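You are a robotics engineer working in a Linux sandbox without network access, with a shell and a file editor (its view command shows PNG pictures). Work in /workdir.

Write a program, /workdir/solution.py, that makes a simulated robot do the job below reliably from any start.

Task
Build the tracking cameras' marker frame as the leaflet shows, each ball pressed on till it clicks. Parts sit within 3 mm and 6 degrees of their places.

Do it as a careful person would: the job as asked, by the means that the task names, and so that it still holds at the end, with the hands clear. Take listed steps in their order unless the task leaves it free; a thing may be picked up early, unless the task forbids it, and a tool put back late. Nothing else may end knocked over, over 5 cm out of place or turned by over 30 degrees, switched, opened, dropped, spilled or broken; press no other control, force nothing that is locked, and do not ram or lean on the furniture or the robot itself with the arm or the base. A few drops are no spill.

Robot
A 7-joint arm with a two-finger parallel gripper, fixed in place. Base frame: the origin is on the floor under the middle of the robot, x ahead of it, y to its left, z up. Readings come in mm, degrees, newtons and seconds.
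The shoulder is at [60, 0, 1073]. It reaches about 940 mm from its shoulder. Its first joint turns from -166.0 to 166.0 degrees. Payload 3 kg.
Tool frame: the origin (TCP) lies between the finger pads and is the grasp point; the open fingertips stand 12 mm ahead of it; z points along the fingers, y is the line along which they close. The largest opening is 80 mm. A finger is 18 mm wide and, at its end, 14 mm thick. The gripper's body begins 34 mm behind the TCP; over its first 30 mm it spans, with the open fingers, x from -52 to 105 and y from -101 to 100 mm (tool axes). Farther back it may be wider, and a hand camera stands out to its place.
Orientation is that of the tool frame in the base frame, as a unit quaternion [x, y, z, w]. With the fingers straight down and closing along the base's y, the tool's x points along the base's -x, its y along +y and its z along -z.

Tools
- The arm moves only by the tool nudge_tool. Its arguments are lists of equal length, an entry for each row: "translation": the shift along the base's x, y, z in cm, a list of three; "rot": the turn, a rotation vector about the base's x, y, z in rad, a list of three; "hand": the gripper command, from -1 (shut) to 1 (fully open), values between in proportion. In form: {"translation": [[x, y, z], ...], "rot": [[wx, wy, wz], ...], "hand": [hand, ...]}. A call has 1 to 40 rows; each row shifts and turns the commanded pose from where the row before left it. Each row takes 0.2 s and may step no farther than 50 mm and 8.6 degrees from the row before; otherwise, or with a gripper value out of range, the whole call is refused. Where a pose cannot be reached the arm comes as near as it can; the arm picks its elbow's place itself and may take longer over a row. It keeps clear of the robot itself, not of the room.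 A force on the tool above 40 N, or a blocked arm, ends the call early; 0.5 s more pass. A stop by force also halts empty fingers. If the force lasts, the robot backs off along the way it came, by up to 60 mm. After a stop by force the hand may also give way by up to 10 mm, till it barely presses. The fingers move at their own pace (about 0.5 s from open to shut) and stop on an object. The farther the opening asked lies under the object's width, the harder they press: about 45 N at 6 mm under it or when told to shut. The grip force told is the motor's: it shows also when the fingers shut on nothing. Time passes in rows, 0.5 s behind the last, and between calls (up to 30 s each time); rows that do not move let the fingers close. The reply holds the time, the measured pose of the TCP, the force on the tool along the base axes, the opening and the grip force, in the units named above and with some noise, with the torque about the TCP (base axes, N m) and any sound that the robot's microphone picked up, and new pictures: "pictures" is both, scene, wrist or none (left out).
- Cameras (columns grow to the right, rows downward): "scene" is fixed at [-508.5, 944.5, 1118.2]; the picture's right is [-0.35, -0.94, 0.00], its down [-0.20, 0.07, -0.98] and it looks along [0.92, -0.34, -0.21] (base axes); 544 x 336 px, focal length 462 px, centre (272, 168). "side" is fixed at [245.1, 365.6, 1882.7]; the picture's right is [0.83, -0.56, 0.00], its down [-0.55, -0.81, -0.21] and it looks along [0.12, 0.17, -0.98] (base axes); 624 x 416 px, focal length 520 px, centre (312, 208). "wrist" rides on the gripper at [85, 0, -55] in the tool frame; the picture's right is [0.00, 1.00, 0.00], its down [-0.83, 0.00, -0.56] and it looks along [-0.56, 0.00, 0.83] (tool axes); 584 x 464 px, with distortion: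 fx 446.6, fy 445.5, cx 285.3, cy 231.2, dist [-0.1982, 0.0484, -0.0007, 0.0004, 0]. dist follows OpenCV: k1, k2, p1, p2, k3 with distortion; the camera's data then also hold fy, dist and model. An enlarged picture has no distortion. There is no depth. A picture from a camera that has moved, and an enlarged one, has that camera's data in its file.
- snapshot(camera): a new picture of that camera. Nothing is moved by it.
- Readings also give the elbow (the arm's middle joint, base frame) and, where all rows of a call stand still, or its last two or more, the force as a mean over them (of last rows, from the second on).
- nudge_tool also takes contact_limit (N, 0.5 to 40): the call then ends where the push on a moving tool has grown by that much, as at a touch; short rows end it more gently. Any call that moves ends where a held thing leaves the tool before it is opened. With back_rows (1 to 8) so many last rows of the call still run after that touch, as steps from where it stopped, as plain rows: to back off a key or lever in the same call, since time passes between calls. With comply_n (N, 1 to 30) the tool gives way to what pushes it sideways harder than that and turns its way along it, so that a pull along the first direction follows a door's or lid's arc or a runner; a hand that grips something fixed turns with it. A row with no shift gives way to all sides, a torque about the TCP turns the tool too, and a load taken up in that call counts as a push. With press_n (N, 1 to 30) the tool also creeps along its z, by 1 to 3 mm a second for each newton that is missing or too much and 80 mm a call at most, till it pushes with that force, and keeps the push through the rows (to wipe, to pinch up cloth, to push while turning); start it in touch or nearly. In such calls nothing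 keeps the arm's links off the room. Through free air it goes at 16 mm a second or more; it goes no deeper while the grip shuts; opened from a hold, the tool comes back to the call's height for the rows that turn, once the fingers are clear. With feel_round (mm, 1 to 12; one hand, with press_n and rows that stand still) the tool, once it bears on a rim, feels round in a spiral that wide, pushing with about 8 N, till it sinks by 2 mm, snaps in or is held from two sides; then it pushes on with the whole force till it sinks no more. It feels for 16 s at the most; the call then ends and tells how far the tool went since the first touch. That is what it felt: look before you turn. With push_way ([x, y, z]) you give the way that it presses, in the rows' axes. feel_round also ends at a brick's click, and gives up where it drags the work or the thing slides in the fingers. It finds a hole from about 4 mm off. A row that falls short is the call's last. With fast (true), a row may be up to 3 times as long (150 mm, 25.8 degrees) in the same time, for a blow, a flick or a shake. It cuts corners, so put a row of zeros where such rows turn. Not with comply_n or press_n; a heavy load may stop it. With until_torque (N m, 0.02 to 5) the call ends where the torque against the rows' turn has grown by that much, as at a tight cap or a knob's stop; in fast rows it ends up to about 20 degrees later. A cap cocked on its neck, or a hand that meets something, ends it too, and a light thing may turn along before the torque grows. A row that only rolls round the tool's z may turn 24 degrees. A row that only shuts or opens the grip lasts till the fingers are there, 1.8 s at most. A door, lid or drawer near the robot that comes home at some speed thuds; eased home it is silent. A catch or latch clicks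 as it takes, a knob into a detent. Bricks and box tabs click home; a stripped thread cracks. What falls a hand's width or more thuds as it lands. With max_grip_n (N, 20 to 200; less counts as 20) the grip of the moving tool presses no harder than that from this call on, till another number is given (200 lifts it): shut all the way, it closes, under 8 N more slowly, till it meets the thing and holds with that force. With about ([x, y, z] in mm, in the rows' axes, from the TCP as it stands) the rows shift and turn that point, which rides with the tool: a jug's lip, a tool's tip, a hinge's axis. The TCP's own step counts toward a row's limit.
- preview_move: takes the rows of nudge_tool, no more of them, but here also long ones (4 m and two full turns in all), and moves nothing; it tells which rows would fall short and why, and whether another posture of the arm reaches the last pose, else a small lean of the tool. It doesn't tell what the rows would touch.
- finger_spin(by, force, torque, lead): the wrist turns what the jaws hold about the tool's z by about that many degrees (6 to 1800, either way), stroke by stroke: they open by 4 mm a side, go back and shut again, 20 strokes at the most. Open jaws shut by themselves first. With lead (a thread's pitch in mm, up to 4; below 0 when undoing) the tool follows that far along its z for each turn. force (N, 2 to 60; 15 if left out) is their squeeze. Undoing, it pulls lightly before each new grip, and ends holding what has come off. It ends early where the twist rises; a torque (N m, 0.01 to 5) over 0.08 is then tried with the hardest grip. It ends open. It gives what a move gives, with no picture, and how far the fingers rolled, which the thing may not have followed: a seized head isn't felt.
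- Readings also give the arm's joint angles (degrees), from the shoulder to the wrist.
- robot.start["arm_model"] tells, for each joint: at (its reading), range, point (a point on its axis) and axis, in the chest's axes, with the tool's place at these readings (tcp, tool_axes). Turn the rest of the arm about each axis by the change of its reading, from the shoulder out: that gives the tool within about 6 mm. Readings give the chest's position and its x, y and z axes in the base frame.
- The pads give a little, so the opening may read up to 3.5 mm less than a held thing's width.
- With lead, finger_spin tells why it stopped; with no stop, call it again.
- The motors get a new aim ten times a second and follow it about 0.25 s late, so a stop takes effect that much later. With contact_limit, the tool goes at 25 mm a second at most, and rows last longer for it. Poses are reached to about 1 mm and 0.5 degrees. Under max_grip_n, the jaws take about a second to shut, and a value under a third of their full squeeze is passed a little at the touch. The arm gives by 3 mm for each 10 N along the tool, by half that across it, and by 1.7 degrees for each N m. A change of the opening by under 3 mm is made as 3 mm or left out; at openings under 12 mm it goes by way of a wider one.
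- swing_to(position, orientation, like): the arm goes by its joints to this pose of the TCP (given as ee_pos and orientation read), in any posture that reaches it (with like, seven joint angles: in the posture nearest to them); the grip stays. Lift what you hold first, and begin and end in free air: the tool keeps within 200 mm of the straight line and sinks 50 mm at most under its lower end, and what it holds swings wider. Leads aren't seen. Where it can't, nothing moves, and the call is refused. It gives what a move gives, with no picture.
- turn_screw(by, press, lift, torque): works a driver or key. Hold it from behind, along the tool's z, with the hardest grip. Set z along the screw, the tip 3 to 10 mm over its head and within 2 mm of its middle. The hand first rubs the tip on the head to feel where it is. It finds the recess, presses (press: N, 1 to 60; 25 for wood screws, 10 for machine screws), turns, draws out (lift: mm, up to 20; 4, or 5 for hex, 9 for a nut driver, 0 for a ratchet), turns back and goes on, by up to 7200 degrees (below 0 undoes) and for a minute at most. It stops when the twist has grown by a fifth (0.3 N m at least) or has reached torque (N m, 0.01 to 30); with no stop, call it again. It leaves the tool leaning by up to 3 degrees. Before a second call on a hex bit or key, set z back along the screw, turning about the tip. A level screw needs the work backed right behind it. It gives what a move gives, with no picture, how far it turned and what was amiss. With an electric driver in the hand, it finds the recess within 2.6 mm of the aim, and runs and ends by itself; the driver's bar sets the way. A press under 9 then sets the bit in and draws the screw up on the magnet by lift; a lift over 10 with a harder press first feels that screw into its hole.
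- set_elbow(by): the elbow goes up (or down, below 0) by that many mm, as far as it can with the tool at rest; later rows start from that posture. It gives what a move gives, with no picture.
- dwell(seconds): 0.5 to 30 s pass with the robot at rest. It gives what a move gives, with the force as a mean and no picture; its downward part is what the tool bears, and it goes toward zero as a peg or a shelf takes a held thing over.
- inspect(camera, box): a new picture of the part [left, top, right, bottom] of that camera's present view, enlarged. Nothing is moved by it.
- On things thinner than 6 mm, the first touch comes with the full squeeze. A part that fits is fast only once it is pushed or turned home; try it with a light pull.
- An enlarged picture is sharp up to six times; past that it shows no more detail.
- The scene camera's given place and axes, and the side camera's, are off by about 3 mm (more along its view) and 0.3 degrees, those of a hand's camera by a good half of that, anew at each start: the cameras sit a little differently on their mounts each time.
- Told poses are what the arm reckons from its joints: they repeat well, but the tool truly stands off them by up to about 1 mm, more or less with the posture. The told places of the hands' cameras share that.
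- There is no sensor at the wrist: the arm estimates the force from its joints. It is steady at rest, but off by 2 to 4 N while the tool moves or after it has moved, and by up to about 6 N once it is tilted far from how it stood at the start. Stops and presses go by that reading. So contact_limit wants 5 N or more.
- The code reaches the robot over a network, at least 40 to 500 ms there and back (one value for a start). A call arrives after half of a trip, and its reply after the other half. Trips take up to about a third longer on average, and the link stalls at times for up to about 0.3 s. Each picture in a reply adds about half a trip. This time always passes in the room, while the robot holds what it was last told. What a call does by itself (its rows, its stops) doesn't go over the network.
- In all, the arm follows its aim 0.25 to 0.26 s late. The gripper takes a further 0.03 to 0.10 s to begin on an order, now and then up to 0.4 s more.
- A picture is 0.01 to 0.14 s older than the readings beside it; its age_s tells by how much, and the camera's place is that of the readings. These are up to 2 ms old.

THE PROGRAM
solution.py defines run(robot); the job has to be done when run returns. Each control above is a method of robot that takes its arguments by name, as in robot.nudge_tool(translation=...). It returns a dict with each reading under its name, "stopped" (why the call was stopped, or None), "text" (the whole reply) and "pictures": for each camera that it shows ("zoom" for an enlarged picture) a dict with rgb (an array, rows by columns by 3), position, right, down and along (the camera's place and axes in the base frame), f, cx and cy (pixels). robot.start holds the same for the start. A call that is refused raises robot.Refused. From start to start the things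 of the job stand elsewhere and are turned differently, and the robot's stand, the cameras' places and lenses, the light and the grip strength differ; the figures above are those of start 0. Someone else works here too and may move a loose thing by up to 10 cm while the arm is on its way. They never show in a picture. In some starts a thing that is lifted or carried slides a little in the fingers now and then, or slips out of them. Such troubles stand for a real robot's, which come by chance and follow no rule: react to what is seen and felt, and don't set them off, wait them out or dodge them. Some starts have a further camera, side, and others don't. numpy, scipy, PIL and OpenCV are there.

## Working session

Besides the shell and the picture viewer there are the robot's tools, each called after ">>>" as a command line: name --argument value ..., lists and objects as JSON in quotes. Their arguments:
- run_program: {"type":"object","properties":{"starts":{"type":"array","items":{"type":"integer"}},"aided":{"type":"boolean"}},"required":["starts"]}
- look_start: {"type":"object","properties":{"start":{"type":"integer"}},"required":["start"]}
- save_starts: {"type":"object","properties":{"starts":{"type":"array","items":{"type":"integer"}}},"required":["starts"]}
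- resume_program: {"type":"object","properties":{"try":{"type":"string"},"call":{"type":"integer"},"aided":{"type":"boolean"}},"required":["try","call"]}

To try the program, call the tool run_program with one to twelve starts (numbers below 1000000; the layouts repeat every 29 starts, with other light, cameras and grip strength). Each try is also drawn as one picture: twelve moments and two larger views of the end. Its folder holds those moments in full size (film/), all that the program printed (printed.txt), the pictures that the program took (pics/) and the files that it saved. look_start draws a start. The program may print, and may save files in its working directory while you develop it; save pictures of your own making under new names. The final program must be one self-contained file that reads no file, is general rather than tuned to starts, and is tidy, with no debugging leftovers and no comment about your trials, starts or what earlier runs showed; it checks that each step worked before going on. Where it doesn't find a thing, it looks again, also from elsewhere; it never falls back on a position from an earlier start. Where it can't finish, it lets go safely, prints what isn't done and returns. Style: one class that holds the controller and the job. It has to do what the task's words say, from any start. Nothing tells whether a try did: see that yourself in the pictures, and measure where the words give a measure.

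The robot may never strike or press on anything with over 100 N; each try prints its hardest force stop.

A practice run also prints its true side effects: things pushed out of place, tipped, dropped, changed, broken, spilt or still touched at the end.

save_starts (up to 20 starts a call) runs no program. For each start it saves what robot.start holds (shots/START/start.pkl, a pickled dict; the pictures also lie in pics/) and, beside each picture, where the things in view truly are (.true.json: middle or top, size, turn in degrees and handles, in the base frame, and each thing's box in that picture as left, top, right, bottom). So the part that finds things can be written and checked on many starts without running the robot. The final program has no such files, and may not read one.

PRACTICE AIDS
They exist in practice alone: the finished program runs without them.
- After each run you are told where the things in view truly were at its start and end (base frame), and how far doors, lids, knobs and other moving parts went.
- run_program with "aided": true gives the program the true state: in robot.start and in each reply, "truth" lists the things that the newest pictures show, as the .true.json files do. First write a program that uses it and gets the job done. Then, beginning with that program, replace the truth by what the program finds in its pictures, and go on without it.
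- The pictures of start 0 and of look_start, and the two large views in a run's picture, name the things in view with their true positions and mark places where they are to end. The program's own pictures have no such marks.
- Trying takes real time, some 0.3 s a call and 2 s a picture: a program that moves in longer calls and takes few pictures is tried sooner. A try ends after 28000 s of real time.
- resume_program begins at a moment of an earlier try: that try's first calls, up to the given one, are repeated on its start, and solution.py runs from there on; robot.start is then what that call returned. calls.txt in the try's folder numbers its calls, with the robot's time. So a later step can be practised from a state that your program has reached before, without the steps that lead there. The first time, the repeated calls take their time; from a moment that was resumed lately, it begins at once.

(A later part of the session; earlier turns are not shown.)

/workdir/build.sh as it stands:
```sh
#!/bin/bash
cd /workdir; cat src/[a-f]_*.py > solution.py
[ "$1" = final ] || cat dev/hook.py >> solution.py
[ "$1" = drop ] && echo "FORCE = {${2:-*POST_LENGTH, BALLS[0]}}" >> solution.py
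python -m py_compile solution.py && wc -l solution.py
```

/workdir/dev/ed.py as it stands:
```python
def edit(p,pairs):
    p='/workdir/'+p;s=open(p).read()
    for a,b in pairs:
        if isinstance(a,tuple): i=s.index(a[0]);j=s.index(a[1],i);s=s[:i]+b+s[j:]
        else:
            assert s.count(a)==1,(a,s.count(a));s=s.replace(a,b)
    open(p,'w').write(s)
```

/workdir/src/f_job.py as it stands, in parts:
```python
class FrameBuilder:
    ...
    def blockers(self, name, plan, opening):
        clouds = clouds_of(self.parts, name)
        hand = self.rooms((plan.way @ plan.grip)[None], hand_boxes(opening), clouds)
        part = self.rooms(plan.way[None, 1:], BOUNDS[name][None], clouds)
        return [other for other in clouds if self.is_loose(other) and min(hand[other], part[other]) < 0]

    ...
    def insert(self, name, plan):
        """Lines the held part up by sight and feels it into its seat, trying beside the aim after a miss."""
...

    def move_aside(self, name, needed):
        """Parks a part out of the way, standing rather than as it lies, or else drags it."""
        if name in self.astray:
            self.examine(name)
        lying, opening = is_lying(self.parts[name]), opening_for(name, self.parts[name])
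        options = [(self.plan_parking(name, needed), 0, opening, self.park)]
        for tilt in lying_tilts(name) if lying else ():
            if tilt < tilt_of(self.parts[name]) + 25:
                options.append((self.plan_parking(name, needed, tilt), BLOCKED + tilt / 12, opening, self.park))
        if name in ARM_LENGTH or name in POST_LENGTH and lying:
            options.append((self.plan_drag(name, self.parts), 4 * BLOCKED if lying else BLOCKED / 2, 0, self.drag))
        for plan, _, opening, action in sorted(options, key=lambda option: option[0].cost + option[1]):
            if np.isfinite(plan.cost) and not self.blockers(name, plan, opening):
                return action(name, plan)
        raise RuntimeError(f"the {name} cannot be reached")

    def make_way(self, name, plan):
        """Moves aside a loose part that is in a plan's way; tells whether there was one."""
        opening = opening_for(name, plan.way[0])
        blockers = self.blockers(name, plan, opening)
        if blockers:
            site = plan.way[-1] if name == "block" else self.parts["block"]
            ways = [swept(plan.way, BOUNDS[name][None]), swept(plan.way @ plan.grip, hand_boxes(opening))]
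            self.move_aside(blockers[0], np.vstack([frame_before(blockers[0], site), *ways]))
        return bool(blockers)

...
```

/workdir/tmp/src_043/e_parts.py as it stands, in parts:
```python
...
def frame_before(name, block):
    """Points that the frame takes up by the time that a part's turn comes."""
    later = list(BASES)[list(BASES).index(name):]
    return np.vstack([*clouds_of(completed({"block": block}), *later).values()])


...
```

```bash
cd /workdir; python - <<'EOF'
import sys
sys.path.insert(0,'dev')
from ed import edit
edit('src/f_job.py', [
('''    def move_aside(self, name, needed):
        """Parks a part out of the way, standing rather than as it lies, or else drags it."""
''', '''    def move_aside(self, name, needed, nested=False):
        """Parks a part out of the way, standing rather than as it lies, or drags it, or first moves its neighbour."""
'''),
('''        for plan, _, opening, action in sorted(options, key=lambda option: option[0].cost + option[1]):
            if np.isfinite(plan.cost) and not self.blockers(name, plan, opening):
                return action(name, plan)
        raise RuntimeError(f"the {name} cannot be reached")

    def make_way(self, name, plan):
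''', '''        options.sort(key=lambda option: option[0].cost + option[1])
        for plan, _, opening, action in options:
            if np.isfinite(plan.cost) and not self.blockers(name, plan, opening):
                return action(name, plan)
        plan = options[0][0]
        if nested or np.isinf(plan.cost) or not self.make_way(name, plan, nested=True):
            raise RuntimeError(f"the {name} cannot be reached")

    def make_way(self, name, plan, nested=False):
'''),
('''np.vstack([frame_before(blockers[0], site), *ways]))
''', '''np.vstack([frame_before(blockers[0], site), *ways]), nested)
'''),
])
EOF
./build.sh; awk 'length>120' src/*.py; cd dev; timeout 570 python mock3.py w5 w6 w8 w105 w106 w108
```

```text
1936 solution.py
w5 OK 38s S redarm:2.5/t10 PARK greena:3.1/t10 PARK redarm:0.7/t10 greena:3.4/t10  | 0  
w6 OK 39s S block:30.8/t0@835,204,111 redarm:2.2/t10 PARK greena:3.0/t10 PARK redarm:2.2/t10 greena:2.3/t0  | 0  
w105 OK 61s S block:34.7/t0@816,201,124 redarm:2.6/t10 PARK DRAG greena:0.7/t20>-12,43 S greena:3.6/t10 PARK redarm:0.8/t10 greena:2.2/t0  | 0  
w8 OK 80s S redarm:2.2/t10 PARK DRAG greena:0.7/t20>-12,43 S block:21.2/t0@819,244,126 DRAG greena:0.5/t20>-10,44 S block:16.5/t0@819,204,129 redarm:0.8/t10 greena:2.5/t0  | 0  
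w106 OK 57s S redarm:2.2/t10 PARK DRAG greena:0.7/t20>-12,43 S greena:3.3/t10 PARK redarm:0.8/t10 greena:2.1/t0  | 0  
w108 OK 75s S redarm:2.3/t10 PARK DRAG greena:0.7/t20>-12,43 S DRAG greena:0.6/t20>-15,42 S block:19.5/t0@818,220,139 redarm:1.2/t10 greena:2.3/t10  | 0  
```

```bash
cd /workdir/dev; python mock3.py 106 206 306 406 506 606 706 806 906 1006 1106 1206 3006 3106 3206 3306 3406 3506 3606 3706 > ../tmp/m6.txt 2>&1; cat ../tmp/m6.txt
```

```text
Still running in the background as job /tmp/bash_jobs.1000/4070ecbf8ab7 (pid 14227).
```

```bash
cat /workdir/tmp/m6.txt | cut -c1-520
```

```text
206 OK 120s S DRAG greena:1.8/t35>-51,-61 S DRAG greena:1.6/t35>-35,-38 S block:26.5/t0@806,341,139 DRAG redarm:0.9/t35>-31,-74 S block:23.8/t18@827,341,140 redarm:2.4/t-10 PARK redarm:1.3/t22 greena:2.0/t10  | 0  
106 OK 205s S DRAG greena:1.7/t35>-51,-61 S block:30.7/t0@727,240,-26 DRAG redarm:0.9/t35>-31,-74 S redarm:3.6/t-10 PARK DRAG greena:6.7/t35>-13,43 S DRAG greena:1.9/t35>-11,-69 S block:25.0/t0@728,219,-55 DRAG greena:1.5/t35>-32,-35 S greena:3.6/t10 PARK redarm:1.1/t10 greena:1.2/t-10  | 0  
306 OK 136s S DRAG greena:1.8/t35>-51,-61 S block:31.6/t0@728,219,-56 DRAG redarm:0.9/t35>-31,-74 S block:28.2/t0@707,302,-88 DRAG greena:0.7/t35>-56,-17 S redarm:2.4/t22 greena:1.2/t-10  | 0  
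406 OK 136s S DRAG greena:1.8/t35>-51,-61 S block:31.4/t0@729,222,-54 DRAG redarm:0.9/t35>-31,-74 S block:27.4/t0@714,282,-99 redpos:2.6/t10 PARK DRAG greena:0.4/t20>-40,-44 S redarm:2.7/t22 greena:1.0/t0  | 0  
506 OK 142s S DRAG greena:1.8/t35>-51,-61 S block:31.8/t0@726,222,-53 DRAG redarm:0.9/t35>-31,-74 S redarm:3.4/t-10 PARK DRAG greena:1.5/t35>-58,13 S redarm:2.2/t0 greena:2.1/t0  | 0  
606 OK 237s S DRAG greena:1.7/t35>-51,-61 S block:30.9/t0@728,224,-55 DRAG redarm:0.9/t35>-31,-74 S DRAG redarm:0.4/t20>-22,-48 S DRAG greena:1.1/t35>-67,14 S DRAG greena:0.8/t20>-19,41 S greena:3.8/t10 PARK block:21.3/t0@726,246,-59 redarm:3.0/t10 greena:1.4/t-10  | 0  
706 OK 180s S DRAG greena:1.8/t35>-51,-61 S block:31.1/t0@725,245,-40 DRAG redarm:0.9/t35>-31,-74 S DRAG redarm:0.1/t20>-33,-23 S block:27.5/t0@723,244,-55 DRAG greena:1.5/t35>-60,13 S greena:4.2/t10 PARK redarm:3.1/t22 greena:1.1/t-10  | 0  
806 OK 128s S DRAG greena:1.8/t35>-52,-61 S DRAG greena:1.4/t35>-42,-45 S block:26.9/t0@709,283,-102 DRAG redarm:0.9/t35>-31,-74 S block:22.3/t0@709,304,-85 redarm:1.9/t22 greena:1.9/t0  | 0  
906 OK 148s S DRAG greena:1.8/t35>-51,-61 S block:31.3/t0@726,220,-55 DRAG redarm:0.9/t35>-31,-74 S block:26.9/t0@727,302,-97 redpos:2.5/t10 PARK DRAG greena:0.6/t20>-38,-42 S block:21.0/t0@708,283,-95 redarm:2.2/t22 greena:0.8/t-10  | 0  
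1006 OK 191s S DRAG greena:1.8/t35>-52,-61 S block:30.7/t0@728,243,-39 DRAG redarm:0.9/t35>-31,-74 S DRAG redarm:0.5/t20>-18,-38 S block:27.5/t0@726,241,-54 DRAG greena:1.7/t35>-67,14 S block:26.7/t0@726,223,-53 redpos:2.8/t10 PARK redarm:3.0/t22 greena:2.1/t0  | 0  
1106 OK 230s S DRAG greena:1.8/t35>-51,-61 S block:32.0/t0@726,224,-56 DRAG redarm:0.9/t35>-31,-74 S redarm:3.2/t-10 PARK DRAG greena:1.6/t35>-53,12 S DRAG greena:7.5/t20>14,-43 S DRAG greena:2.6/t20>7,-45 S greena:2.4/t10 PARK redarm:0.8/t10 greena:1.1/t0  | 0  
1206 OK 127s S DRAG greena:1.7/t35>-51,-61 S DRAG greena:1.6/t35>-42,-47 S block:28.8/t0@706,302,-84 DRAG redarm:0.9/t35>-31,-74 S block:20.5/t0@722,301,-103 redarm:2.1/t22 greena:1.1/t-10  | 0  
3006 OK 110s <block> S block:27.4/t0@820,215,124 redarm:3.8/t-10 PARK DRAG greena:2.5/t35>-61,51 S DRAG greena:1.2/t35>-80,8 S redarm:2.2/t10 DRAG greena:7.3/t20>-49,110 S greena:3.8/t22 PARK greena:1.6/t0  | 0  
3106 OK 143s <red arm> S DRAG greena:1.8/t35>-51,-61 S block:31.7/t0@724,224,-56 DRAG redarm:1.5/t35>-26,-76 S redarm:4.0/t-10 PARK DRAG greena:1.4/t35>-69,15 S redarm:1.6/t10 greena:2.1/t0  | 0  
3206 OK 135s <green arm> S DRAG greena:2.3/t35>-77,20 S block:31.5/t0@728,222,-52 DRAG redarm:0.9/t35>-31,-74 S block:26.7/t0@708,306,-96 DRAG greena:0.6/t35>-55,-18 S redarm:2.1/t22 greena:1.5/t-10  | 0  
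3406 OK 104s <block> S DRAG greena:2.2/t35>-51,-61 S DRAG greena:0.3/t35>-47,-15 S block:26.8/t0@817,349,139 redarm:3.8/t-10 PARK redarm:1.3/t22 greena:1.2/t10  | 0  
3306 OK 166s <red post> S block:29.3/t0@729,222,-40 DRAG redarm:0.9/t35>-31,-74 S DRAG greena:1.0/t35>-75,-27 S DRAG greena:0.9/t20>-61,11 S DRAG redarm:0.4/t20>-23,-51 S redarm:2.7/t-10 PARK redarm:2.4/t0 greena:1.7/t0  | 0  
3506 OK 123s <red arm> S DRAG greena:1.9/t35>-51,-61 S DRAG greena:1.5/t35>-44,-49 S greena:1.4/t10 PARK block:20.4/t0@825,222,112 redarm:4.6/t-10 PARK redarm:1.5/t10 greena:0.9/t10  | 0  
3606 OK 133s <green arm> S block:31.0/t0@727,220,-55 DRAG redarm:0.9/t35>-31,-74 S DRAG greena:1.7/t35>-78,20 S block:27.8/t0@707,280,-98 DRAG greena:0.5/t35>-51,-17 S redarm:3.4/t22 greena:1.4/t0  | 0  
3706 OK 186s <red post> S DRAG greena:2.4/t35>-61,51 S block:30.3/t0@731,262,-28 DRAG redarm:1.0/t35>-30,-74 S DRAG redarm:0.1/t20>-44,-31 S DRAG greena:2.1/t35>-8,-79 S block:28.0/t0@711,303,-89 DRAG greena:2.1/t35>-8,-46 S redarm:0.8/t22 greena:0.9/t-10  | 0  
```

```bash
cd /workdir/dev; python mock3.py $(seq 3000 3005) $(seq 3007 3028) > ../tmp/mall.txt 2>&1; python mock.py $(seq 100 105) $(seq 107 128) > ../tmp/mfall.txt 2>&1; cut -c1-260 ../tmp/mall.txt; cut -c1-260 ../tmp/mfall.txt
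```

```text
Still running in the background as job /tmp/bash_jobs.1000/ab455fade6ec (pid 14725).
```

```bash
cd /workdir; cut -c1-200 tmp/mall.txt; cut -c1-240 tmp/mfall.txt
```

```text
3001 OK 33s <red post> S block:5.5/t0@437,358,25 redarm:0.5/t10 greena:0.6/t10  | 0  
3000 OK 38s <green arm> S block:8.4/t0@319,599,5 redarm:0.7/t10 greena:1.9/t10  | 0  
3002 OK 37s <block> S block:7.0/t0@472,436,-1 redarm:0.6/t10 greena:1.1/t22  | 0  
3003 OK 35s <red arm> S block:7.4/t0@400,530,0 redarm:1.6/t22 greena:0.8/t10  | 0  
3004 OK 35s <green arm> S block:7.3/t0@347,572,10 redarm:0.3/t10 greena:1.3/t-10  | 0  
3005 OK 37s <red post> S block:5.7/t0@341,518,18 redarm:0.7/t10 greena:0.2/t10  | 0  
3009 OK 33s <red post> S block:7.8/t0@467,478,-48 redarm:0.9/t10 greena:0.6/t10  | 0  
3007 OK 46s <red arm> S block:22.5/t0@376,591,8 redarm:3.2/t-10 PARK greena:3.7/t22 PARK redarm:0.3/t10 greena:0.4/t10  | 0  
3010 OK 36s <block> S block:5.2/t0@584,30,-37 redarm:0.5/t10 greena:0.2/t10  | 0  
3012 OK 35s <green arm> S block:8.0/t0@459,446,-42 redarm:0.4/t10 greena:1.4/t-10  | 0  
3013 OK 38s <red post> S block:6.6/t0@418,440,26 redarm:1.0/t22 greena:0.9/t10  | 0  
3016 OK 34s <green arm> S block:6.6/t0@295,492,44 redarm:0.5/t22 greena:0.6/t10  | 0  
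3014 OK 74s <block> S block:13.7/t0@337,577,22 DRAG greena:0.3/t35>-31,-74 S redarm:1.1/t22 greena:1.1/t22  | 0  
3019 OK 31s <red arm> S block:13.3/t0@330,720,169 redarm:1.1/t10 greena:1.3/t10  | 0  
3021 OK 40s <red post> S block:8.8/t0@297,453,32 redarm:0.4/t10 greena:0.5/t10  | 0  
3020 OK 67s <green arm> S redpos:0.5/t10 PARK block:5.0/t0@304,551,4 redarm:0.4/t10 greena:0.2/t10  | 0  
3023 OK 36s <red arm> S block:6.1/t0@468,466,-5 redarm:0.5/t10 greena:0.5/t10  | 0  
3027 OK 34s <red arm> S block:7.6/t0@368,556,11 redarm:1.6/t-10 greena:0.5/t10  | 0  
3026 OK 69s <block> S block:12.6/t0@402,514,-20 DRAG greena:0.1/t20>-17,-43 S redarm:0.3/t10 greena:0.7/t10  | 0  
3028 OK 106s <green arm> S block:12.4/t0@377,403,22 DRAG greena:1.0/t20>-16,-37 S DRAG greena:0.3/t20>-16,-37 S redarm:0.7/t10 greena:0.6/t10  | 0  
multiprocessing.pool.RemoteTraceback: 
"""
Traceback (most recent call last):
  File "/workdir/dev/mock3.py", line 13, in three
    w=a.startswith('w'); k,n=divmod(int(a.lstrip('w')),100); m=M3(6 if w else n); t=time.time(); m.rng=np.random.default_rng(int(a.lstrip('w'))); m.surveyed=False
                                                               ~~^^^^^^^^^^^^^^^
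  File "/workdir/dev/mock.py", line 11, in __init__
    table,parts,g=WS[n][:3];s.table=774.;s.ground=Chart(*g);s.log=[];s.world0=None
                  ~~^^^
KeyError: 8
"""

The above exception was the direct cause of the following exception:

Traceback (most recent call last):
  File "/workdir/dev/mock3.py", line 25, in <module>
    with Pool(2) as P: ims=P.map(three,sys.argv[1:],1)
                           ~~~~~^^^^^^^^^^^^^^^^^^^^^^
KeyError: 8
1 47s top75 gapinf S redpos:1.0/t76 PARK redpos:0.4/t10 Setback: fell red post. Traceback (most recent call last):   File "/workdir/dev/mock.py", line 66, in one     try: m.build()          ~~~~~~~^^   File "/workdir/src/f_job.py", line 883
2 43s top176 gap4 S firstb:1.9/t70 PARKlie firstb:0.5/t52 PARK firstb:0.2/t10 Setback: fell first ball. Traceback (most recent call last):   File "/workdir/dev/mock.py", line 66, in one     try: m.build()          ~~~~~~~^^   File "/workdir
0 113s top75 gap3 S greenp:3.0/t80 PARKlie greenp:0.9/t69 PARK greenp:0.0/t10 Setback: fell green post. Traceback (most recent call last):   File "/workdir/dev/mock.py", line 66, in one     try: m.build()          ~~~~~~~^^   File "/workdir
3 41s top184 gap13 S second:3.0/t41 PARKlie second:1.5/t58 PARKtop second:0.6/t10 Setback: fell second ball. Traceback (most recent call last):   File "/workdir/dev/mock.py", line 66, in one     try: m.build()          ~~~~~~~^^   File "/wo
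5 77s top96 gap5 S DRAG bluepo:2.4/t0 S bluepo:3.2/t69 PARK bluepo:0.1/t10 Setback: fell blue post. Traceback (most recent call last):   File "/workdir/dev/mock.py", line 66, in one     try: m.build()          ~~~~~~~^^   File "/workdir/src
4 102s top176 gap35 S thirdb:1.3/t65 PARKtop thirdb:1.0/t10 Setback: fell third ball. Traceback (most recent call last):   File "/workdir/dev/mock.py", line 66, in one     try: m.build()          ~~~~~~~^^   File "/workdir/src/f_job.py", li
9 40s top176 gap36 S second:2.8/t73 PARKtop second:0.7/t10 Setback: fell second ball. Traceback (most recent call last):   File "/workdir/dev/mock.py", line 66, in one     try: m.build()          ~~~~~~~^^   File "/workdir/src/f_job.py", li
7 60s top75 gap35 S redpos:2.3/t69 PARKtop redpos:1.0/t10 Setback: fell red post. Traceback (most recent call last):   File "/workdir/dev/mock.py", line 66, in one     try: m.build()          ~~~~~~~^^   File "/workdir/src/f_job.py", line 8
10 40s top176 gap18 S thirdb:1.9/t73 PARKtop thirdb:0.7/t10 Setback: fell third ball. Traceback (most recent call last):   File "/workdir/dev/mock.py", line 66, in one     try: m.build()          ~~~~~~~^^   File "/workdir/src/f_job.py", li
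12 69s top75 gap41 S DRAG greenp:1.0/t55 S greenp:2.8/t88 PARK greenp:0.0/t10 Setback: fell green post. Traceback (most recent call last):   File "/workdir/dev/mock.py", line 66, in one     try: m.build()          ~~~~~~~^^   File "/workdir
13 69s top75 gap0 S redpos:2.0/t-80 PARKlie redpos:1.4/t76 PARK redpos:0.5/t10 Setback: fell red post. Traceback (most recent call last):   File "/workdir/dev/mock.py", line 66, in one     try: m.build()          ~~~~~~~^^   File "/workdir/
14 84s top176 gap34 S firstb:2.1/t-27 PARKlie firstb:0.6/t52 PARK firstb:0.2/t10 Setback: fell first ball. Traceback (most recent call last):   File "/workdir/dev/mock.py", line 66, in one     try: m.build()          ~~~~~~~^^   File "/work
16 82s top176 gap1 S thirdb:2.1/t70 PARKlie thirdb:1.2/t65 PARKtop thirdb:0.8/t10 Setback: fell third ball. Traceback (most recent call last):   File "/workdir/dev/mock.py", line 66, in one     try: m.build()          ~~~~~~~^^   File "/wor
19 37s top75 gapinf S redpos:1.9/t63 PARK redpos:0.4/t10 Setback: fell red post. Traceback (most recent call last):   File "/workdir/dev/mock.py", line 66, in one     try: m.build()          ~~~~~~~^^   File "/workdir/src/f_job.py", line 88
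21 79s top176 gap18 S second:1.5/t80 PARKlie second:1.3/t58 PARKtop second:0.6/t10 Setback: fell second ball. Traceback (most recent call last):   File "/workdir/dev/mock.py", line 66, in one     try: m.build()          ~~~~~~~^^   File "/w
20 114s top176 gap1 S firstb:2.9/t-36 PARKlie firstb:1.4/t52 PARK firstb:0.2/t10 Setback: fell first ball. Traceback (most recent call last):   File "/workdir/dev/mock.py", line 66, in one     try: m.build()          ~~~~~~~^^   File "/work
23 50s top75 gap12 S bluepo:3.6/t88 PARK bluepo:0.1/t10 Setback: fell blue post. Traceback (most recent call last):   File "/workdir/dev/mock.py", line 66, in one     try: m.build()          ~~~~~~~^^   File "/workdir/src/f_job.py", line 88
27 41s top183 gap48 S second:3.7/t65 PARKtop second:0.7/t10 Setback: fell second ball. Traceback (most recent call last):   File "/workdir/dev/mock.py", line 66, in one     try: m.build()          ~~~~~~~^^   File "/workdir/src/f_job.py", l
26 72s top176 gap30 S firstb:1.1/t-67 PARKlie firstb:0.7/t52 PARK firstb:0.2/t10 Setback: fell first ball. Traceback (most recent call last):   File "/workdir/dev/mock.py", line 66, in one     try: m.build()          ~~~~~~~^^   File "/work
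28 85s top176 gap19 S thirdb:1.3/t65 PARKtop thirdb:0.8/t10 Setback: fell third ball. Traceback (most recent call last):   File "/workdir/dev/mock.py", line 66, in one     try: m.build()          ~~~~~~~^^   File "/workdir/src/f_job.py", li
multiprocessing.pool.RemoteTraceback: 
"""
Traceback (most recent call last):
  File "/workdir/dev/mock.py", line 62, in one
    k,n=divmod(n,100);m=Mock(n);t=time.time();m.rng=np.random.default_rng(k*100+n)
                        ~~~~^^^
  File "/workdir/dev/mock.py", line 11, in __init__
    table,parts,g=WS[n][:3];s.table=774.;s.ground=Chart(*g);s.log=[];s.world0=None
                  ~~^^^
KeyError: 8
"""

The above exception was the direct cause of the following exception:

Traceback (most recent call last):
  File "/workdir/dev/mock.py", line 71, in <module>
    with Pool(2) as P: ims=P.map(one,[int(a) for a in sys.argv[1:]] or sorted(WS),1)
                           ~~~~~^^^^^^^^^^^^^^^^^^^^^^^^^^^^^^^^^^^^^^^^^^^^^^^^^^^^
KeyError: 8
```

```bash
cd /workdir; ./build.sh; grep -n "FAIL = \|FORCE = " solution.py
```

```text
1936 solution.py
1832:FORCE = set()
1932:FAIL = set()
```

>>> run_program --starts '[209,238,181,182,183,184,185,186,187,188,189,190]'

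```text
start 209: the program ran to its end; ended at 1068 s after 650 calls; force stops 0; side effects: none; picture: runs/044_start209/film.png
truly, at the start (base frame, mm): corner block middle [753.0, 325.0, 784.0], turned 95.0 degrees; red arm middle [753.0, 530.0, 784.0], turned -107.0 degrees; green arm middle [894.0, 303.0, 784.0], turned -73.0 degrees; green post middle [769.0, 65.0, 823.0], turned -73.0 degrees; blue post middle [785.0, 12.0, 838.0], turned -73.0 degrees; red post middle [851.0, 144.0, 805.0], turned 56.0 degrees; marker ball middle [743.0, -57.0, 811.0], turned -73.0 degrees; marker ball middle [728.0, -5.0, 811.0], turned -73.0 degrees; marker ball middle [712.0, 48.0, 811.0], turned -73.0 degrees
truly, at the end (base frame, mm): corner block middle [733.0, 239.0, 784.0], turned -51.0 degrees; red arm middle [802.0, 155.0, 784.0], turned -50.0 degrees; green arm middle [801.0, 293.0, 784.0], turned 39.0 degrees; green post middle [838.0, 324.0, 821.0], turned -52.0 degrees; blue post middle [733.0, 238.0, 836.0], turned -67.0 degrees; red post middle [845.0, 102.0, 809.0], turned 51.0 degrees; marker ball middle [845.0, 102.0, 849.0], turned -50.0 degrees; marker ball middle [733.0, 238.0, 904.0], turned -66.0 degrees; marker ball middle [838.0, 324.0, 874.0], turned -36.0 degrees; marker holder middle [756.0, 4.0, 788.0], turned -73.0 degrees; charging plug middle [1028.0, 187.0, 778.0], turned 96.0 degrees; leaflet middle [1068.0, 484.0, 907.0], turned -89.0 degrees
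The frame is built.
cpu 238

start 238: the program ran to its end; ended at 1495 s after 852 calls; force stops 0; side effects: none; picture: runs/044_start238/film.png
truly, at the start (base frame, mm): corner block middle [753.0, 325.0, 784.0], turned 95.0 degrees; red arm middle [753.0, 530.0, 784.0], turned -107.0 degrees; green arm middle [894.0, 303.0, 784.0], turned -73.0 degrees; green post middle [769.0, 65.0, 823.0], turned -73.0 degrees; blue post middle [785.0, 12.0, 838.0], turned -73.0 degrees; red post middle [851.0, 144.0, 805.0], turned 56.0 degrees; marker ball middle [743.0, -57.0, 811.0], turned -73.0 degrees; marker ball middle [728.0, -5.0, 811.0], turned -73.0 degrees; marker ball middle [712.0, 48.0, 811.0], turned -73.0 degrees
truly, at the end (base frame, mm): corner block middle [813.0, 205.0, 784.0], turned 125.0 degrees; red arm middle [751.0, 292.0, 784.0], turned 125.0 degrees; green arm middle [741.0, 155.0, 784.0], turned -145.0 degrees; green post middle [702.0, 126.0, 821.0], turned -87.0 degrees; blue post middle [813.0, 205.0, 836.0], turned -70.0 degrees; red post middle [712.0, 348.0, 809.0], turned 31.0 degrees; marker ball middle [712.0, 348.0, 849.0], turned -70.0 degrees; marker ball middle [702.0, 126.0, 874.0], turned -70.0 degrees; marker ball middle [813.0, 205.0, 904.0], turned -70.0 degrees; marker holder middle [756.0, 4.0, 788.0], turned -73.0 degrees; charging plug middle [1028.0, 187.0, 778.0], turned 96.0 degrees
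Setback: the leaflet is not in sight.
Setback: the leaflet is not in sight.
Setback: the fingers did not get down to the red arm.
Setback: the red arm is not where it was.
Setback: the green arm is not where it was.
The frame is built.
cpu 314

start 181: the program ran to its end; ended at 821 s after 511 calls; force stops 0; side effects: none; picture: runs/044_start181/film.png
truly, at the start (base frame, mm): corner block middle [498.0, 511.0, 784.0], turned 99.0 degrees; red arm middle [188.0, 778.0, 784.0], turned -58.0 degrees; green arm middle [305.0, 820.0, 784.0], turned -160.0 degrees; green post middle [635.0, 424.0, 823.0], turned -54.0 degrees; blue post middle [667.0, 379.0, 838.0], turned -54.0 degrees; red post middle [561.0, 578.0, 805.0], turned 115.0 degrees; marker ball middle [650.0, 299.0, 811.0], turned -54.0 degrees; marker ball middle [618.0, 344.0, 811.0], turned -54.0 degrees; marker ball middle [586.0, 389.0, 811.0], turned -54.0 degrees
truly, at the end (base frame, mm): corner block middle [362.0, 603.0, 784.0], turned 13.0 degrees; red arm middle [467.0, 627.0, 784.0], turned 13.0 degrees; green arm middle [343.0, 688.0, 784.0], turned 103.0 degrees; green post middle [332.0, 735.0, 821.0], turned -48.0 degrees; blue post middle [362.0, 603.0, 836.0], turned -48.0 degrees; red post middle [534.0, 643.0, 809.0], turned 113.0 degrees; marker ball middle [534.0, 643.0, 849.0], turned -47.0 degrees; marker ball middle [332.0, 735.0, 874.0], turned -18.0 degrees; marker ball middle [362.0, 603.0, 904.0], turned -77.0 degrees; charging plug middle [594.0, 789.0, 778.0], turned 141.0 degrees; leaflet middle [428.0, 1000.0, 907.0], turned -33.0 degrees
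Setback: the block has left the fingers.
The frame is built.
cpu 185

start 182: the program ran to its end; ended at 937 s after 544 calls; force stops 0; side effects: none; picture: runs/044_start182/film.png
truly, at the start (base frame, mm): corner block middle [281.0, 527.0, 784.0], turned -133.0 degrees; red arm middle [289.0, 687.0, 784.0], turned -45.0 degrees; green arm middle [133.0, 760.0, 784.0], turned -109.0 degrees; green post middle [551.0, 368.0, 823.0], turned -34.0 degrees; blue post middle [596.0, 337.0, 838.0], turned -34.0 degrees; red post middle [568.0, 509.0, 805.0], turned -105.0 degrees; marker ball middle [609.0, 257.0, 811.0], turned -34.0 degrees; marker ball middle [563.0, 287.0, 811.0], turned -34.0 degrees; marker ball middle [517.0, 318.0, 811.0], turned -34.0 degrees; marker holder middle [580.0, 312.0, 788.0], turned -34.0 degrees
truly, at the end (base frame, mm): corner block middle [439.0, 587.0, 784.0], turned 169.0 degrees; red arm middle [334.0, 607.0, 784.0], turned 169.0 degrees; green arm middle [422.0, 502.0, 784.0], turned -101.0 degrees; green post middle [413.0, 454.0, 821.0], turned -41.0 degrees; blue post middle [439.0, 587.0, 836.0], turned -40.0 degrees; red post middle [267.0, 620.0, 809.0], turned -100.0 degrees; marker ball middle [413.0, 454.0, 874.0], turned 108.0 degrees; marker ball middle [439.0, 587.0, 904.0], turned -27.0 degrees; marker ball middle [267.0, 620.0, 849.0], turned -41.0 degrees; charging plug middle [524.0, 718.0, 778.0], turned 141.0 degrees; leaflet middle [344.0, 913.0, 907.0], turned -44.0 degrees; marker holder middle [580.0, 312.0, 788.0], turned -34.0 degrees
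Setback: the green arm has left the fingers.
Setback: the second ball has left the fingers.
The frame is built.
cpu 167

start 183: the program ran to its end; ended at 1227 s after 747 calls; force stops 0; side effects: none; picture: runs/044_start183/film.png
truly, at the start (base frame, mm): corner block middle [523.0, 517.0, 784.0], turned -109.0 degrees; red arm middle [420.0, 623.0, 784.0], turned -96.0 degrees; green arm middle [249.0, 695.0, 784.0], turned -174.0 degrees; green post middle [735.0, 464.0, 823.0], turned -48.0 degrees; blue post middle [772.0, 424.0, 838.0], turned -48.0 degrees; red post middle [672.0, 239.0, 805.0], turned 5.0 degrees; marker ball middle [765.0, 343.0, 811.0], turned -48.0 degrees; marker ball middle [728.0, 383.0, 811.0], turned -48.0 degrees; marker ball middle [691.0, 424.0, 811.0], turned -48.0 degrees
truly, at the end (base frame, mm): corner block middle [482.0, 465.0, 784.0], turned -59.0 degrees; red arm middle [537.0, 374.0, 784.0], turned -59.0 degrees; green arm middle [557.0, 510.0, 784.0], turned 31.0 degrees; green post middle [599.0, 536.0, 821.0], turned -104.0 degrees; blue post middle [482.0, 466.0, 836.0], turned -59.0 degrees; red post middle [573.0, 314.0, 809.0], turned 1.0 degrees; marker ball middle [599.0, 536.0, 874.0], turned -104.0 degrees; marker ball middle [482.0, 466.0, 904.0], turned -59.0 degrees; marker ball middle [545.0, 460.0, 785.0], turned 45.0 degrees
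Setback: the first ball has left the fingers.
Setback: the first ball cannot be reached.
Setback: the first ball cannot be reached.
Setback: the third ball is not where it was.
Setback: the third ball cannot be made out.
Setback: the third ball cannot be made out.
Setback: the third ball cannot be made out.
Setback: the third ball cannot be made out.
Setback: the third ball cannot be reached.
Setback: the third ball cannot be reached.
Setback: the third ball cannot be reached.
Setback: the third ball cannot be reached.
Setback: the third ball cannot be reached.
Setback: the third ball cannot be reached.
Setback: the third ball cannot be reached.
Setback: the third ball cannot be reached.
Not fitted: third ball.
cpu 322

start 184: the program ran to its end; ended at 654 s after 443 calls; force stops 0; side effects: none; picture: runs/044_start184/film.png
truly, at the start (base frame, mm): corner block middle [567.0, 37.0, 784.0], turned 56.0 degrees; red arm middle [569.0, 461.0, 784.0], turned -163.0 degrees; green arm middle [595.0, 275.0, 784.0], turned 38.0 degrees; green post middle [590.0, -152.0, 823.0], turned -99.0 degrees; blue post middle [582.0, -207.0, 838.0], turned -99.0 degrees; red post middle [826.0, -70.0, 805.0], turned 169.0 degrees; marker ball middle [514.0, -252.0, 811.0], turned -99.0 degrees; marker ball middle [522.0, -198.0, 811.0], turned -99.0 degrees; marker ball middle [531.0, -143.0, 811.0], turned -99.0 degrees; marker holder middle [552.0, -202.0, 788.0], turned -99.0 degrees
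truly, at the end (base frame, mm): corner block middle [565.0, 34.0, 784.0], turned -29.0 degrees; red arm middle [659.0, -18.0, 784.0], turned -29.0 degrees; green arm middle [609.0, 110.0, 784.0], turned 60.0 degrees; green post middle [633.0, 153.0, 821.0], turned -105.0 degrees; blue post middle [565.0, 34.0, 836.0], turned -105.0 degrees; red post middle [719.0, -51.0, 809.0], turned 139.0 degrees; marker ball middle [719.0, -51.0, 849.0], turned -104.0 degrees; marker ball middle [565.0, 34.0, 904.0], turned -89.0 degrees; marker ball middle [633.0, 153.0, 874.0], turned -119.0 degrees; charging plug middle [828.0, 137.0, 778.0], turned 96.0 degrees; marker holder middle [552.0, -202.0, 788.0], turned -99.0 degrees
Setback: the green arm has left the fingers.
The frame is built.
cpu 153

start 185: the program ran to its end; ended at 684 s after 423 calls; force stops 0; side effects: none; picture: runs/044_start185/film.png
truly, at the start (base frame, mm): corner block middle [394.0, 522.0, 784.0], turned 57.0 degrees; red arm middle [138.0, 794.0, 784.0], turned 95.0 degrees; green arm middle [239.0, 645.0, 784.0], turned 94.0 degrees; green post middle [548.0, 530.0, 823.0], turned -6.0 degrees; blue post middle [602.0, 524.0, 838.0], turned -6.0 degrees; red post middle [611.0, 293.0, 805.0], turned -170.0 degrees; marker ball middle [650.0, 458.0, 811.0], turned -6.0 degrees; marker ball middle [596.0, 464.0, 811.0], turned -6.0 degrees; marker ball middle [541.0, 470.0, 811.0], turned -6.0 degrees
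truly, at the end (base frame, mm): corner block middle [356.0, 501.0, 784.0], turned 47.0 degrees; red arm middle [429.0, 580.0, 784.0], turned 47.0 degrees; green arm middle [292.0, 560.0, 784.0], turned 138.0 degrees; green post middle [256.0, 593.0, 821.0], turned -12.0 degrees; blue post middle [356.0, 501.0, 836.0], turned -13.0 degrees; red post middle [475.0, 631.0, 809.0], turned -168.0 degrees; marker ball middle [256.0, 593.0, 874.0], turned -27.0 degrees; marker ball middle [475.0, 631.0, 849.0], turned 2.0 degrees; marker ball middle [356.0, 501.0, 904.0], turned -12.0 degrees; charging plug middle [524.0, 718.0, 778.0], turned 141.0 degrees; marker holder middle [599.0, 494.0, 788.0], turned -6.0 degrees; leaflet middle [338.0, 911.0, 907.0], turned -42.0 degrees
The frame is built.
cpu 140

start 186: the program ran to its end; ended at 2299 s after 1269 calls; force stops 0; side effects: none; picture: runs/044_start186/film.png
truly, at the start (base frame, mm): corner block middle [500.0, 427.0, 784.0], turned -162.0 degrees; red arm middle [356.0, 613.0, 784.0], turned -128.0 degrees; green arm middle [253.0, 754.0, 784.0], turned 91.0 degrees; green post middle [713.0, 438.0, 823.0], turned -64.0 degrees; blue post middle [737.0, 388.0, 838.0], turned -64.0 degrees; red post middle [479.0, 608.0, 805.0], turned -117.0 degrees; marker ball middle [708.0, 312.0, 811.0], turned -64.0 degrees; marker ball middle [683.0, 362.0, 811.0], turned -64.0 degrees; marker ball middle [659.0, 411.0, 811.0], turned -64.0 degrees
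truly, at the end (base frame, mm): corner block middle [479.0, 452.0, 784.0], turned -51.0 degrees; red arm middle [547.0, 369.0, 784.0], turned -51.0 degrees; green arm middle [546.0, 507.0, 784.0], turned 39.0 degrees; green post middle [584.0, 538.0, 821.0], turned -96.0 degrees; blue post middle [479.0, 451.0, 836.0], turned -66.0 degrees; red post middle [590.0, 316.0, 809.0], turned 112.0 degrees; marker ball middle [479.0, 451.0, 904.0], turned -65.0 degrees; marker ball middle [584.0, 538.0, 874.0], turned -81.0 degrees; marker ball middle [590.0, 316.0, 849.0], turned -51.0 degrees; marker holder middle [710.0, 375.0, 788.0], turned -64.0 degrees; charging plug middle [595.0, 718.0, 778.0], turned 141.0 degrees
Setback: the red arm is not where it was.
Setback: the red post has left the fingers.
Setback: the red post has left the fingers.
The frame is built.
cpu 628

start 187: the program ran to its end; ended at 1041 s after 603 calls; force stops 0; side effects: none; picture: runs/044_start187/film.png
truly, at the start (base frame, mm): corner block middle [501.0, 402.0, 784.0], turned 86.0 degrees; red arm middle [236.0, 609.0, 784.0], turned -58.0 degrees; green arm middle [407.0, 574.0, 784.0], turned -11.0 degrees; green post middle [633.0, 387.0, 823.0], turned -46.0 degrees; blue post middle [671.0, 347.0, 838.0], turned -46.0 degrees; red post middle [616.0, 188.0, 805.0], turned 66.0 degrees; marker ball middle [666.0, 266.0, 811.0], turned -46.0 degrees; marker ball middle [627.0, 306.0, 811.0], turned -46.0 degrees; marker ball middle [589.0, 345.0, 811.0], turned -46.0 degrees; marker holder middle [649.0, 326.0, 788.0], turned -46.0 degrees
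truly, at the end (base frame, mm): corner block middle [425.0, 439.0, 784.0], turned 33.0 degrees; red arm middle [514.0, 497.0, 784.0], turned 33.0 degrees; green arm middle [378.0, 512.0, 784.0], turned 122.0 degrees; green post middle [352.0, 553.0, 821.0], turned 24.0 degrees; blue post middle [424.0, 439.0, 836.0], turned -42.0 degrees; red post middle [572.0, 535.0, 809.0], turned 69.0 degrees; marker ball middle [352.0, 553.0, 874.0], turned -42.0 degrees; marker ball middle [424.0, 439.0, 904.0], turned -42.0 degrees; marker ball middle [572.0, 535.0, 849.0], turned -56.0 degrees; charging plug middle [595.0, 647.0, 778.0], turned 141.0 degrees; leaflet middle [418.0, 829.0, 907.0], turned -41.0 degrees; marker holder middle [649.0, 326.0, 788.0], turned -46.0 degrees
Setback: the green post has left the fingers.
Setback: the green post is not where it was.
The frame is built.
cpu 296

start 188: the program ran to its end; ended at 722 s after 498 calls; force stops 0; side effects: none; picture: runs/044_start188/film.png
truly, at the start (base frame, mm): corner block middle [366.0, 633.0, 784.0], turned -70.0 degrees; red arm middle [112.0, 780.0, 784.0], turned -30.0 degrees; green arm middle [391.0, 771.0, 784.0], turned -43.0 degrees; green post middle [482.0, 492.0, 823.0], turned -27.0 degrees; blue post middle [531.0, 466.0, 838.0], turned -27.0 degrees; red post middle [621.0, 514.0, 805.0], turned -129.0 degrees; marker ball middle [552.0, 388.0, 811.0], turned -27.0 degrees; marker ball middle [503.0, 413.0, 811.0], turned -27.0 degrees; marker ball middle [455.0, 438.0, 811.0], turned -27.0 degrees; marker holder middle [517.0, 440.0, 788.0], turned -27.0 degrees
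truly, at the end (base frame, mm): corner block middle [324.0, 592.0, 784.0], turned 17.0 degrees; red arm middle [426.0, 625.0, 784.0], turned 18.0 degrees; green arm middle [299.0, 675.0, 784.0], turned 107.0 degrees; green post middle [285.0, 723.0, 821.0], turned -28.0 degrees; blue post middle [324.0, 591.0, 836.0], turned -27.0 degrees; red post middle [492.0, 646.0, 809.0], turned -126.0 degrees; marker ball middle [324.0, 591.0, 904.0], turned -12.0 degrees; marker ball middle [285.0, 723.0, 874.0], turned 3.0 degrees; marker ball middle [492.0, 646.0, 849.0], turned -27.0 degrees; charging plug middle [524.0, 789.0, 778.0], turned 141.0 degrees; marker holder middle [517.0, 440.0, 788.0], turned -27.0 degrees; leaflet middle [364.0, 1028.0, 907.0], turned -46.0 degrees
The frame is built.
cpu 189

start 189: the program ran to its end; ended at 615 s after 409 calls; force stops 0; side effects: none; picture: runs/044_start189/film.png
truly, at the start (base frame, mm): corner block middle [391.0, 605.0, 784.0], turned 20.0 degrees; red arm middle [111.0, 745.0, 784.0], turned 149.0 degrees; green arm middle [215.0, 572.0, 784.0], turned -70.0 degrees; green post middle [453.0, 489.0, 823.0], turned -28.0 degrees; blue post middle [501.0, 463.0, 838.0], turned -28.0 degrees; red post middle [313.0, 568.0, 805.0], turned 83.0 degrees; marker ball middle [522.0, 385.0, 811.0], turned -28.0 degrees; marker ball middle [473.0, 410.0, 811.0], turned -28.0 degrees; marker ball middle [425.0, 436.0, 811.0], turned -28.0 degrees
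truly, at the end (base frame, mm): corner block middle [273.0, 707.0, 784.0], turned 169.0 degrees; red arm middle [168.0, 728.0, 784.0], turned 168.0 degrees; green arm middle [255.0, 620.0, 784.0], turned -102.0 degrees; green post middle [245.0, 572.0, 821.0], turned -25.0 degrees; blue post middle [273.0, 706.0, 836.0], turned -26.0 degrees; red post middle [101.0, 742.0, 809.0], turned 101.0 degrees; marker ball middle [245.0, 572.0, 874.0], turned -26.0 degrees; marker ball middle [101.0, 742.0, 849.0], turned 4.0 degrees; marker ball middle [273.0, 706.0, 904.0], turned -26.0 degrees; leaflet middle [296.0, 976.0, 907.0], turned -33.0 degrees; charging plug middle [453.0, 718.0, 778.0], turned 141.0 degrees
The frame is built.
cpu 105

start 190: the program ran to its end; ended at 788 s after 477 calls; force stops 0; side effects: none; picture: runs/044_start190/film.png
truly, at the start (base frame, mm): corner block middle [413.0, 653.0, 784.0], turned 134.0 degrees; red arm middle [50.0, 430.0, 784.0], turned 7.0 degrees; green arm middle [99.0, 627.0, 784.0], turned -1.0 degrees; green post middle [484.0, 492.0, 823.0], turned 7.0 degrees; blue post middle [539.0, 498.0, 838.0], turned 7.0 degrees; red post middle [615.0, 624.0, 805.0], turned -107.0 degrees; marker ball middle [601.0, 445.0, 811.0], turned 7.0 degrees; marker ball middle [546.0, 439.0, 811.0], turned 7.0 degrees; marker ball middle [491.0, 432.0, 811.0], turned 7.0 degrees; leaflet middle [25.0, 800.0, 907.0], turned 7.0 degrees
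truly, at the end (base frame, mm): corner block middle [278.0, 492.0, 784.0], turned 51.0 degrees; red arm middle [345.0, 575.0, 784.0], turned 51.0 degrees; green arm middle [210.0, 546.0, 784.0], turned 142.0 degrees; green post middle [172.0, 576.0, 821.0], turned 7.0 degrees; blue post middle [278.0, 491.0, 836.0], turned 6.0 degrees; red post middle [388.0, 630.0, 809.0], turned -176.0 degrees; marker ball middle [388.0, 630.0, 849.0], turned 21.0 degrees; marker ball middle [278.0, 491.0, 904.0], turned 36.0 degrees; marker ball middle [172.0, 576.0, 874.0], turned 6.0 degrees; charging plug middle [313.0, 728.0, 778.0], turned -174.0 degrees; leaflet middle [25.0, 800.0, 907.0], turned 7.0 degrees; marker holder middle [542.0, 469.0, 788.0], turned 7.0 degrees
The frame is built.
cpu 149
```

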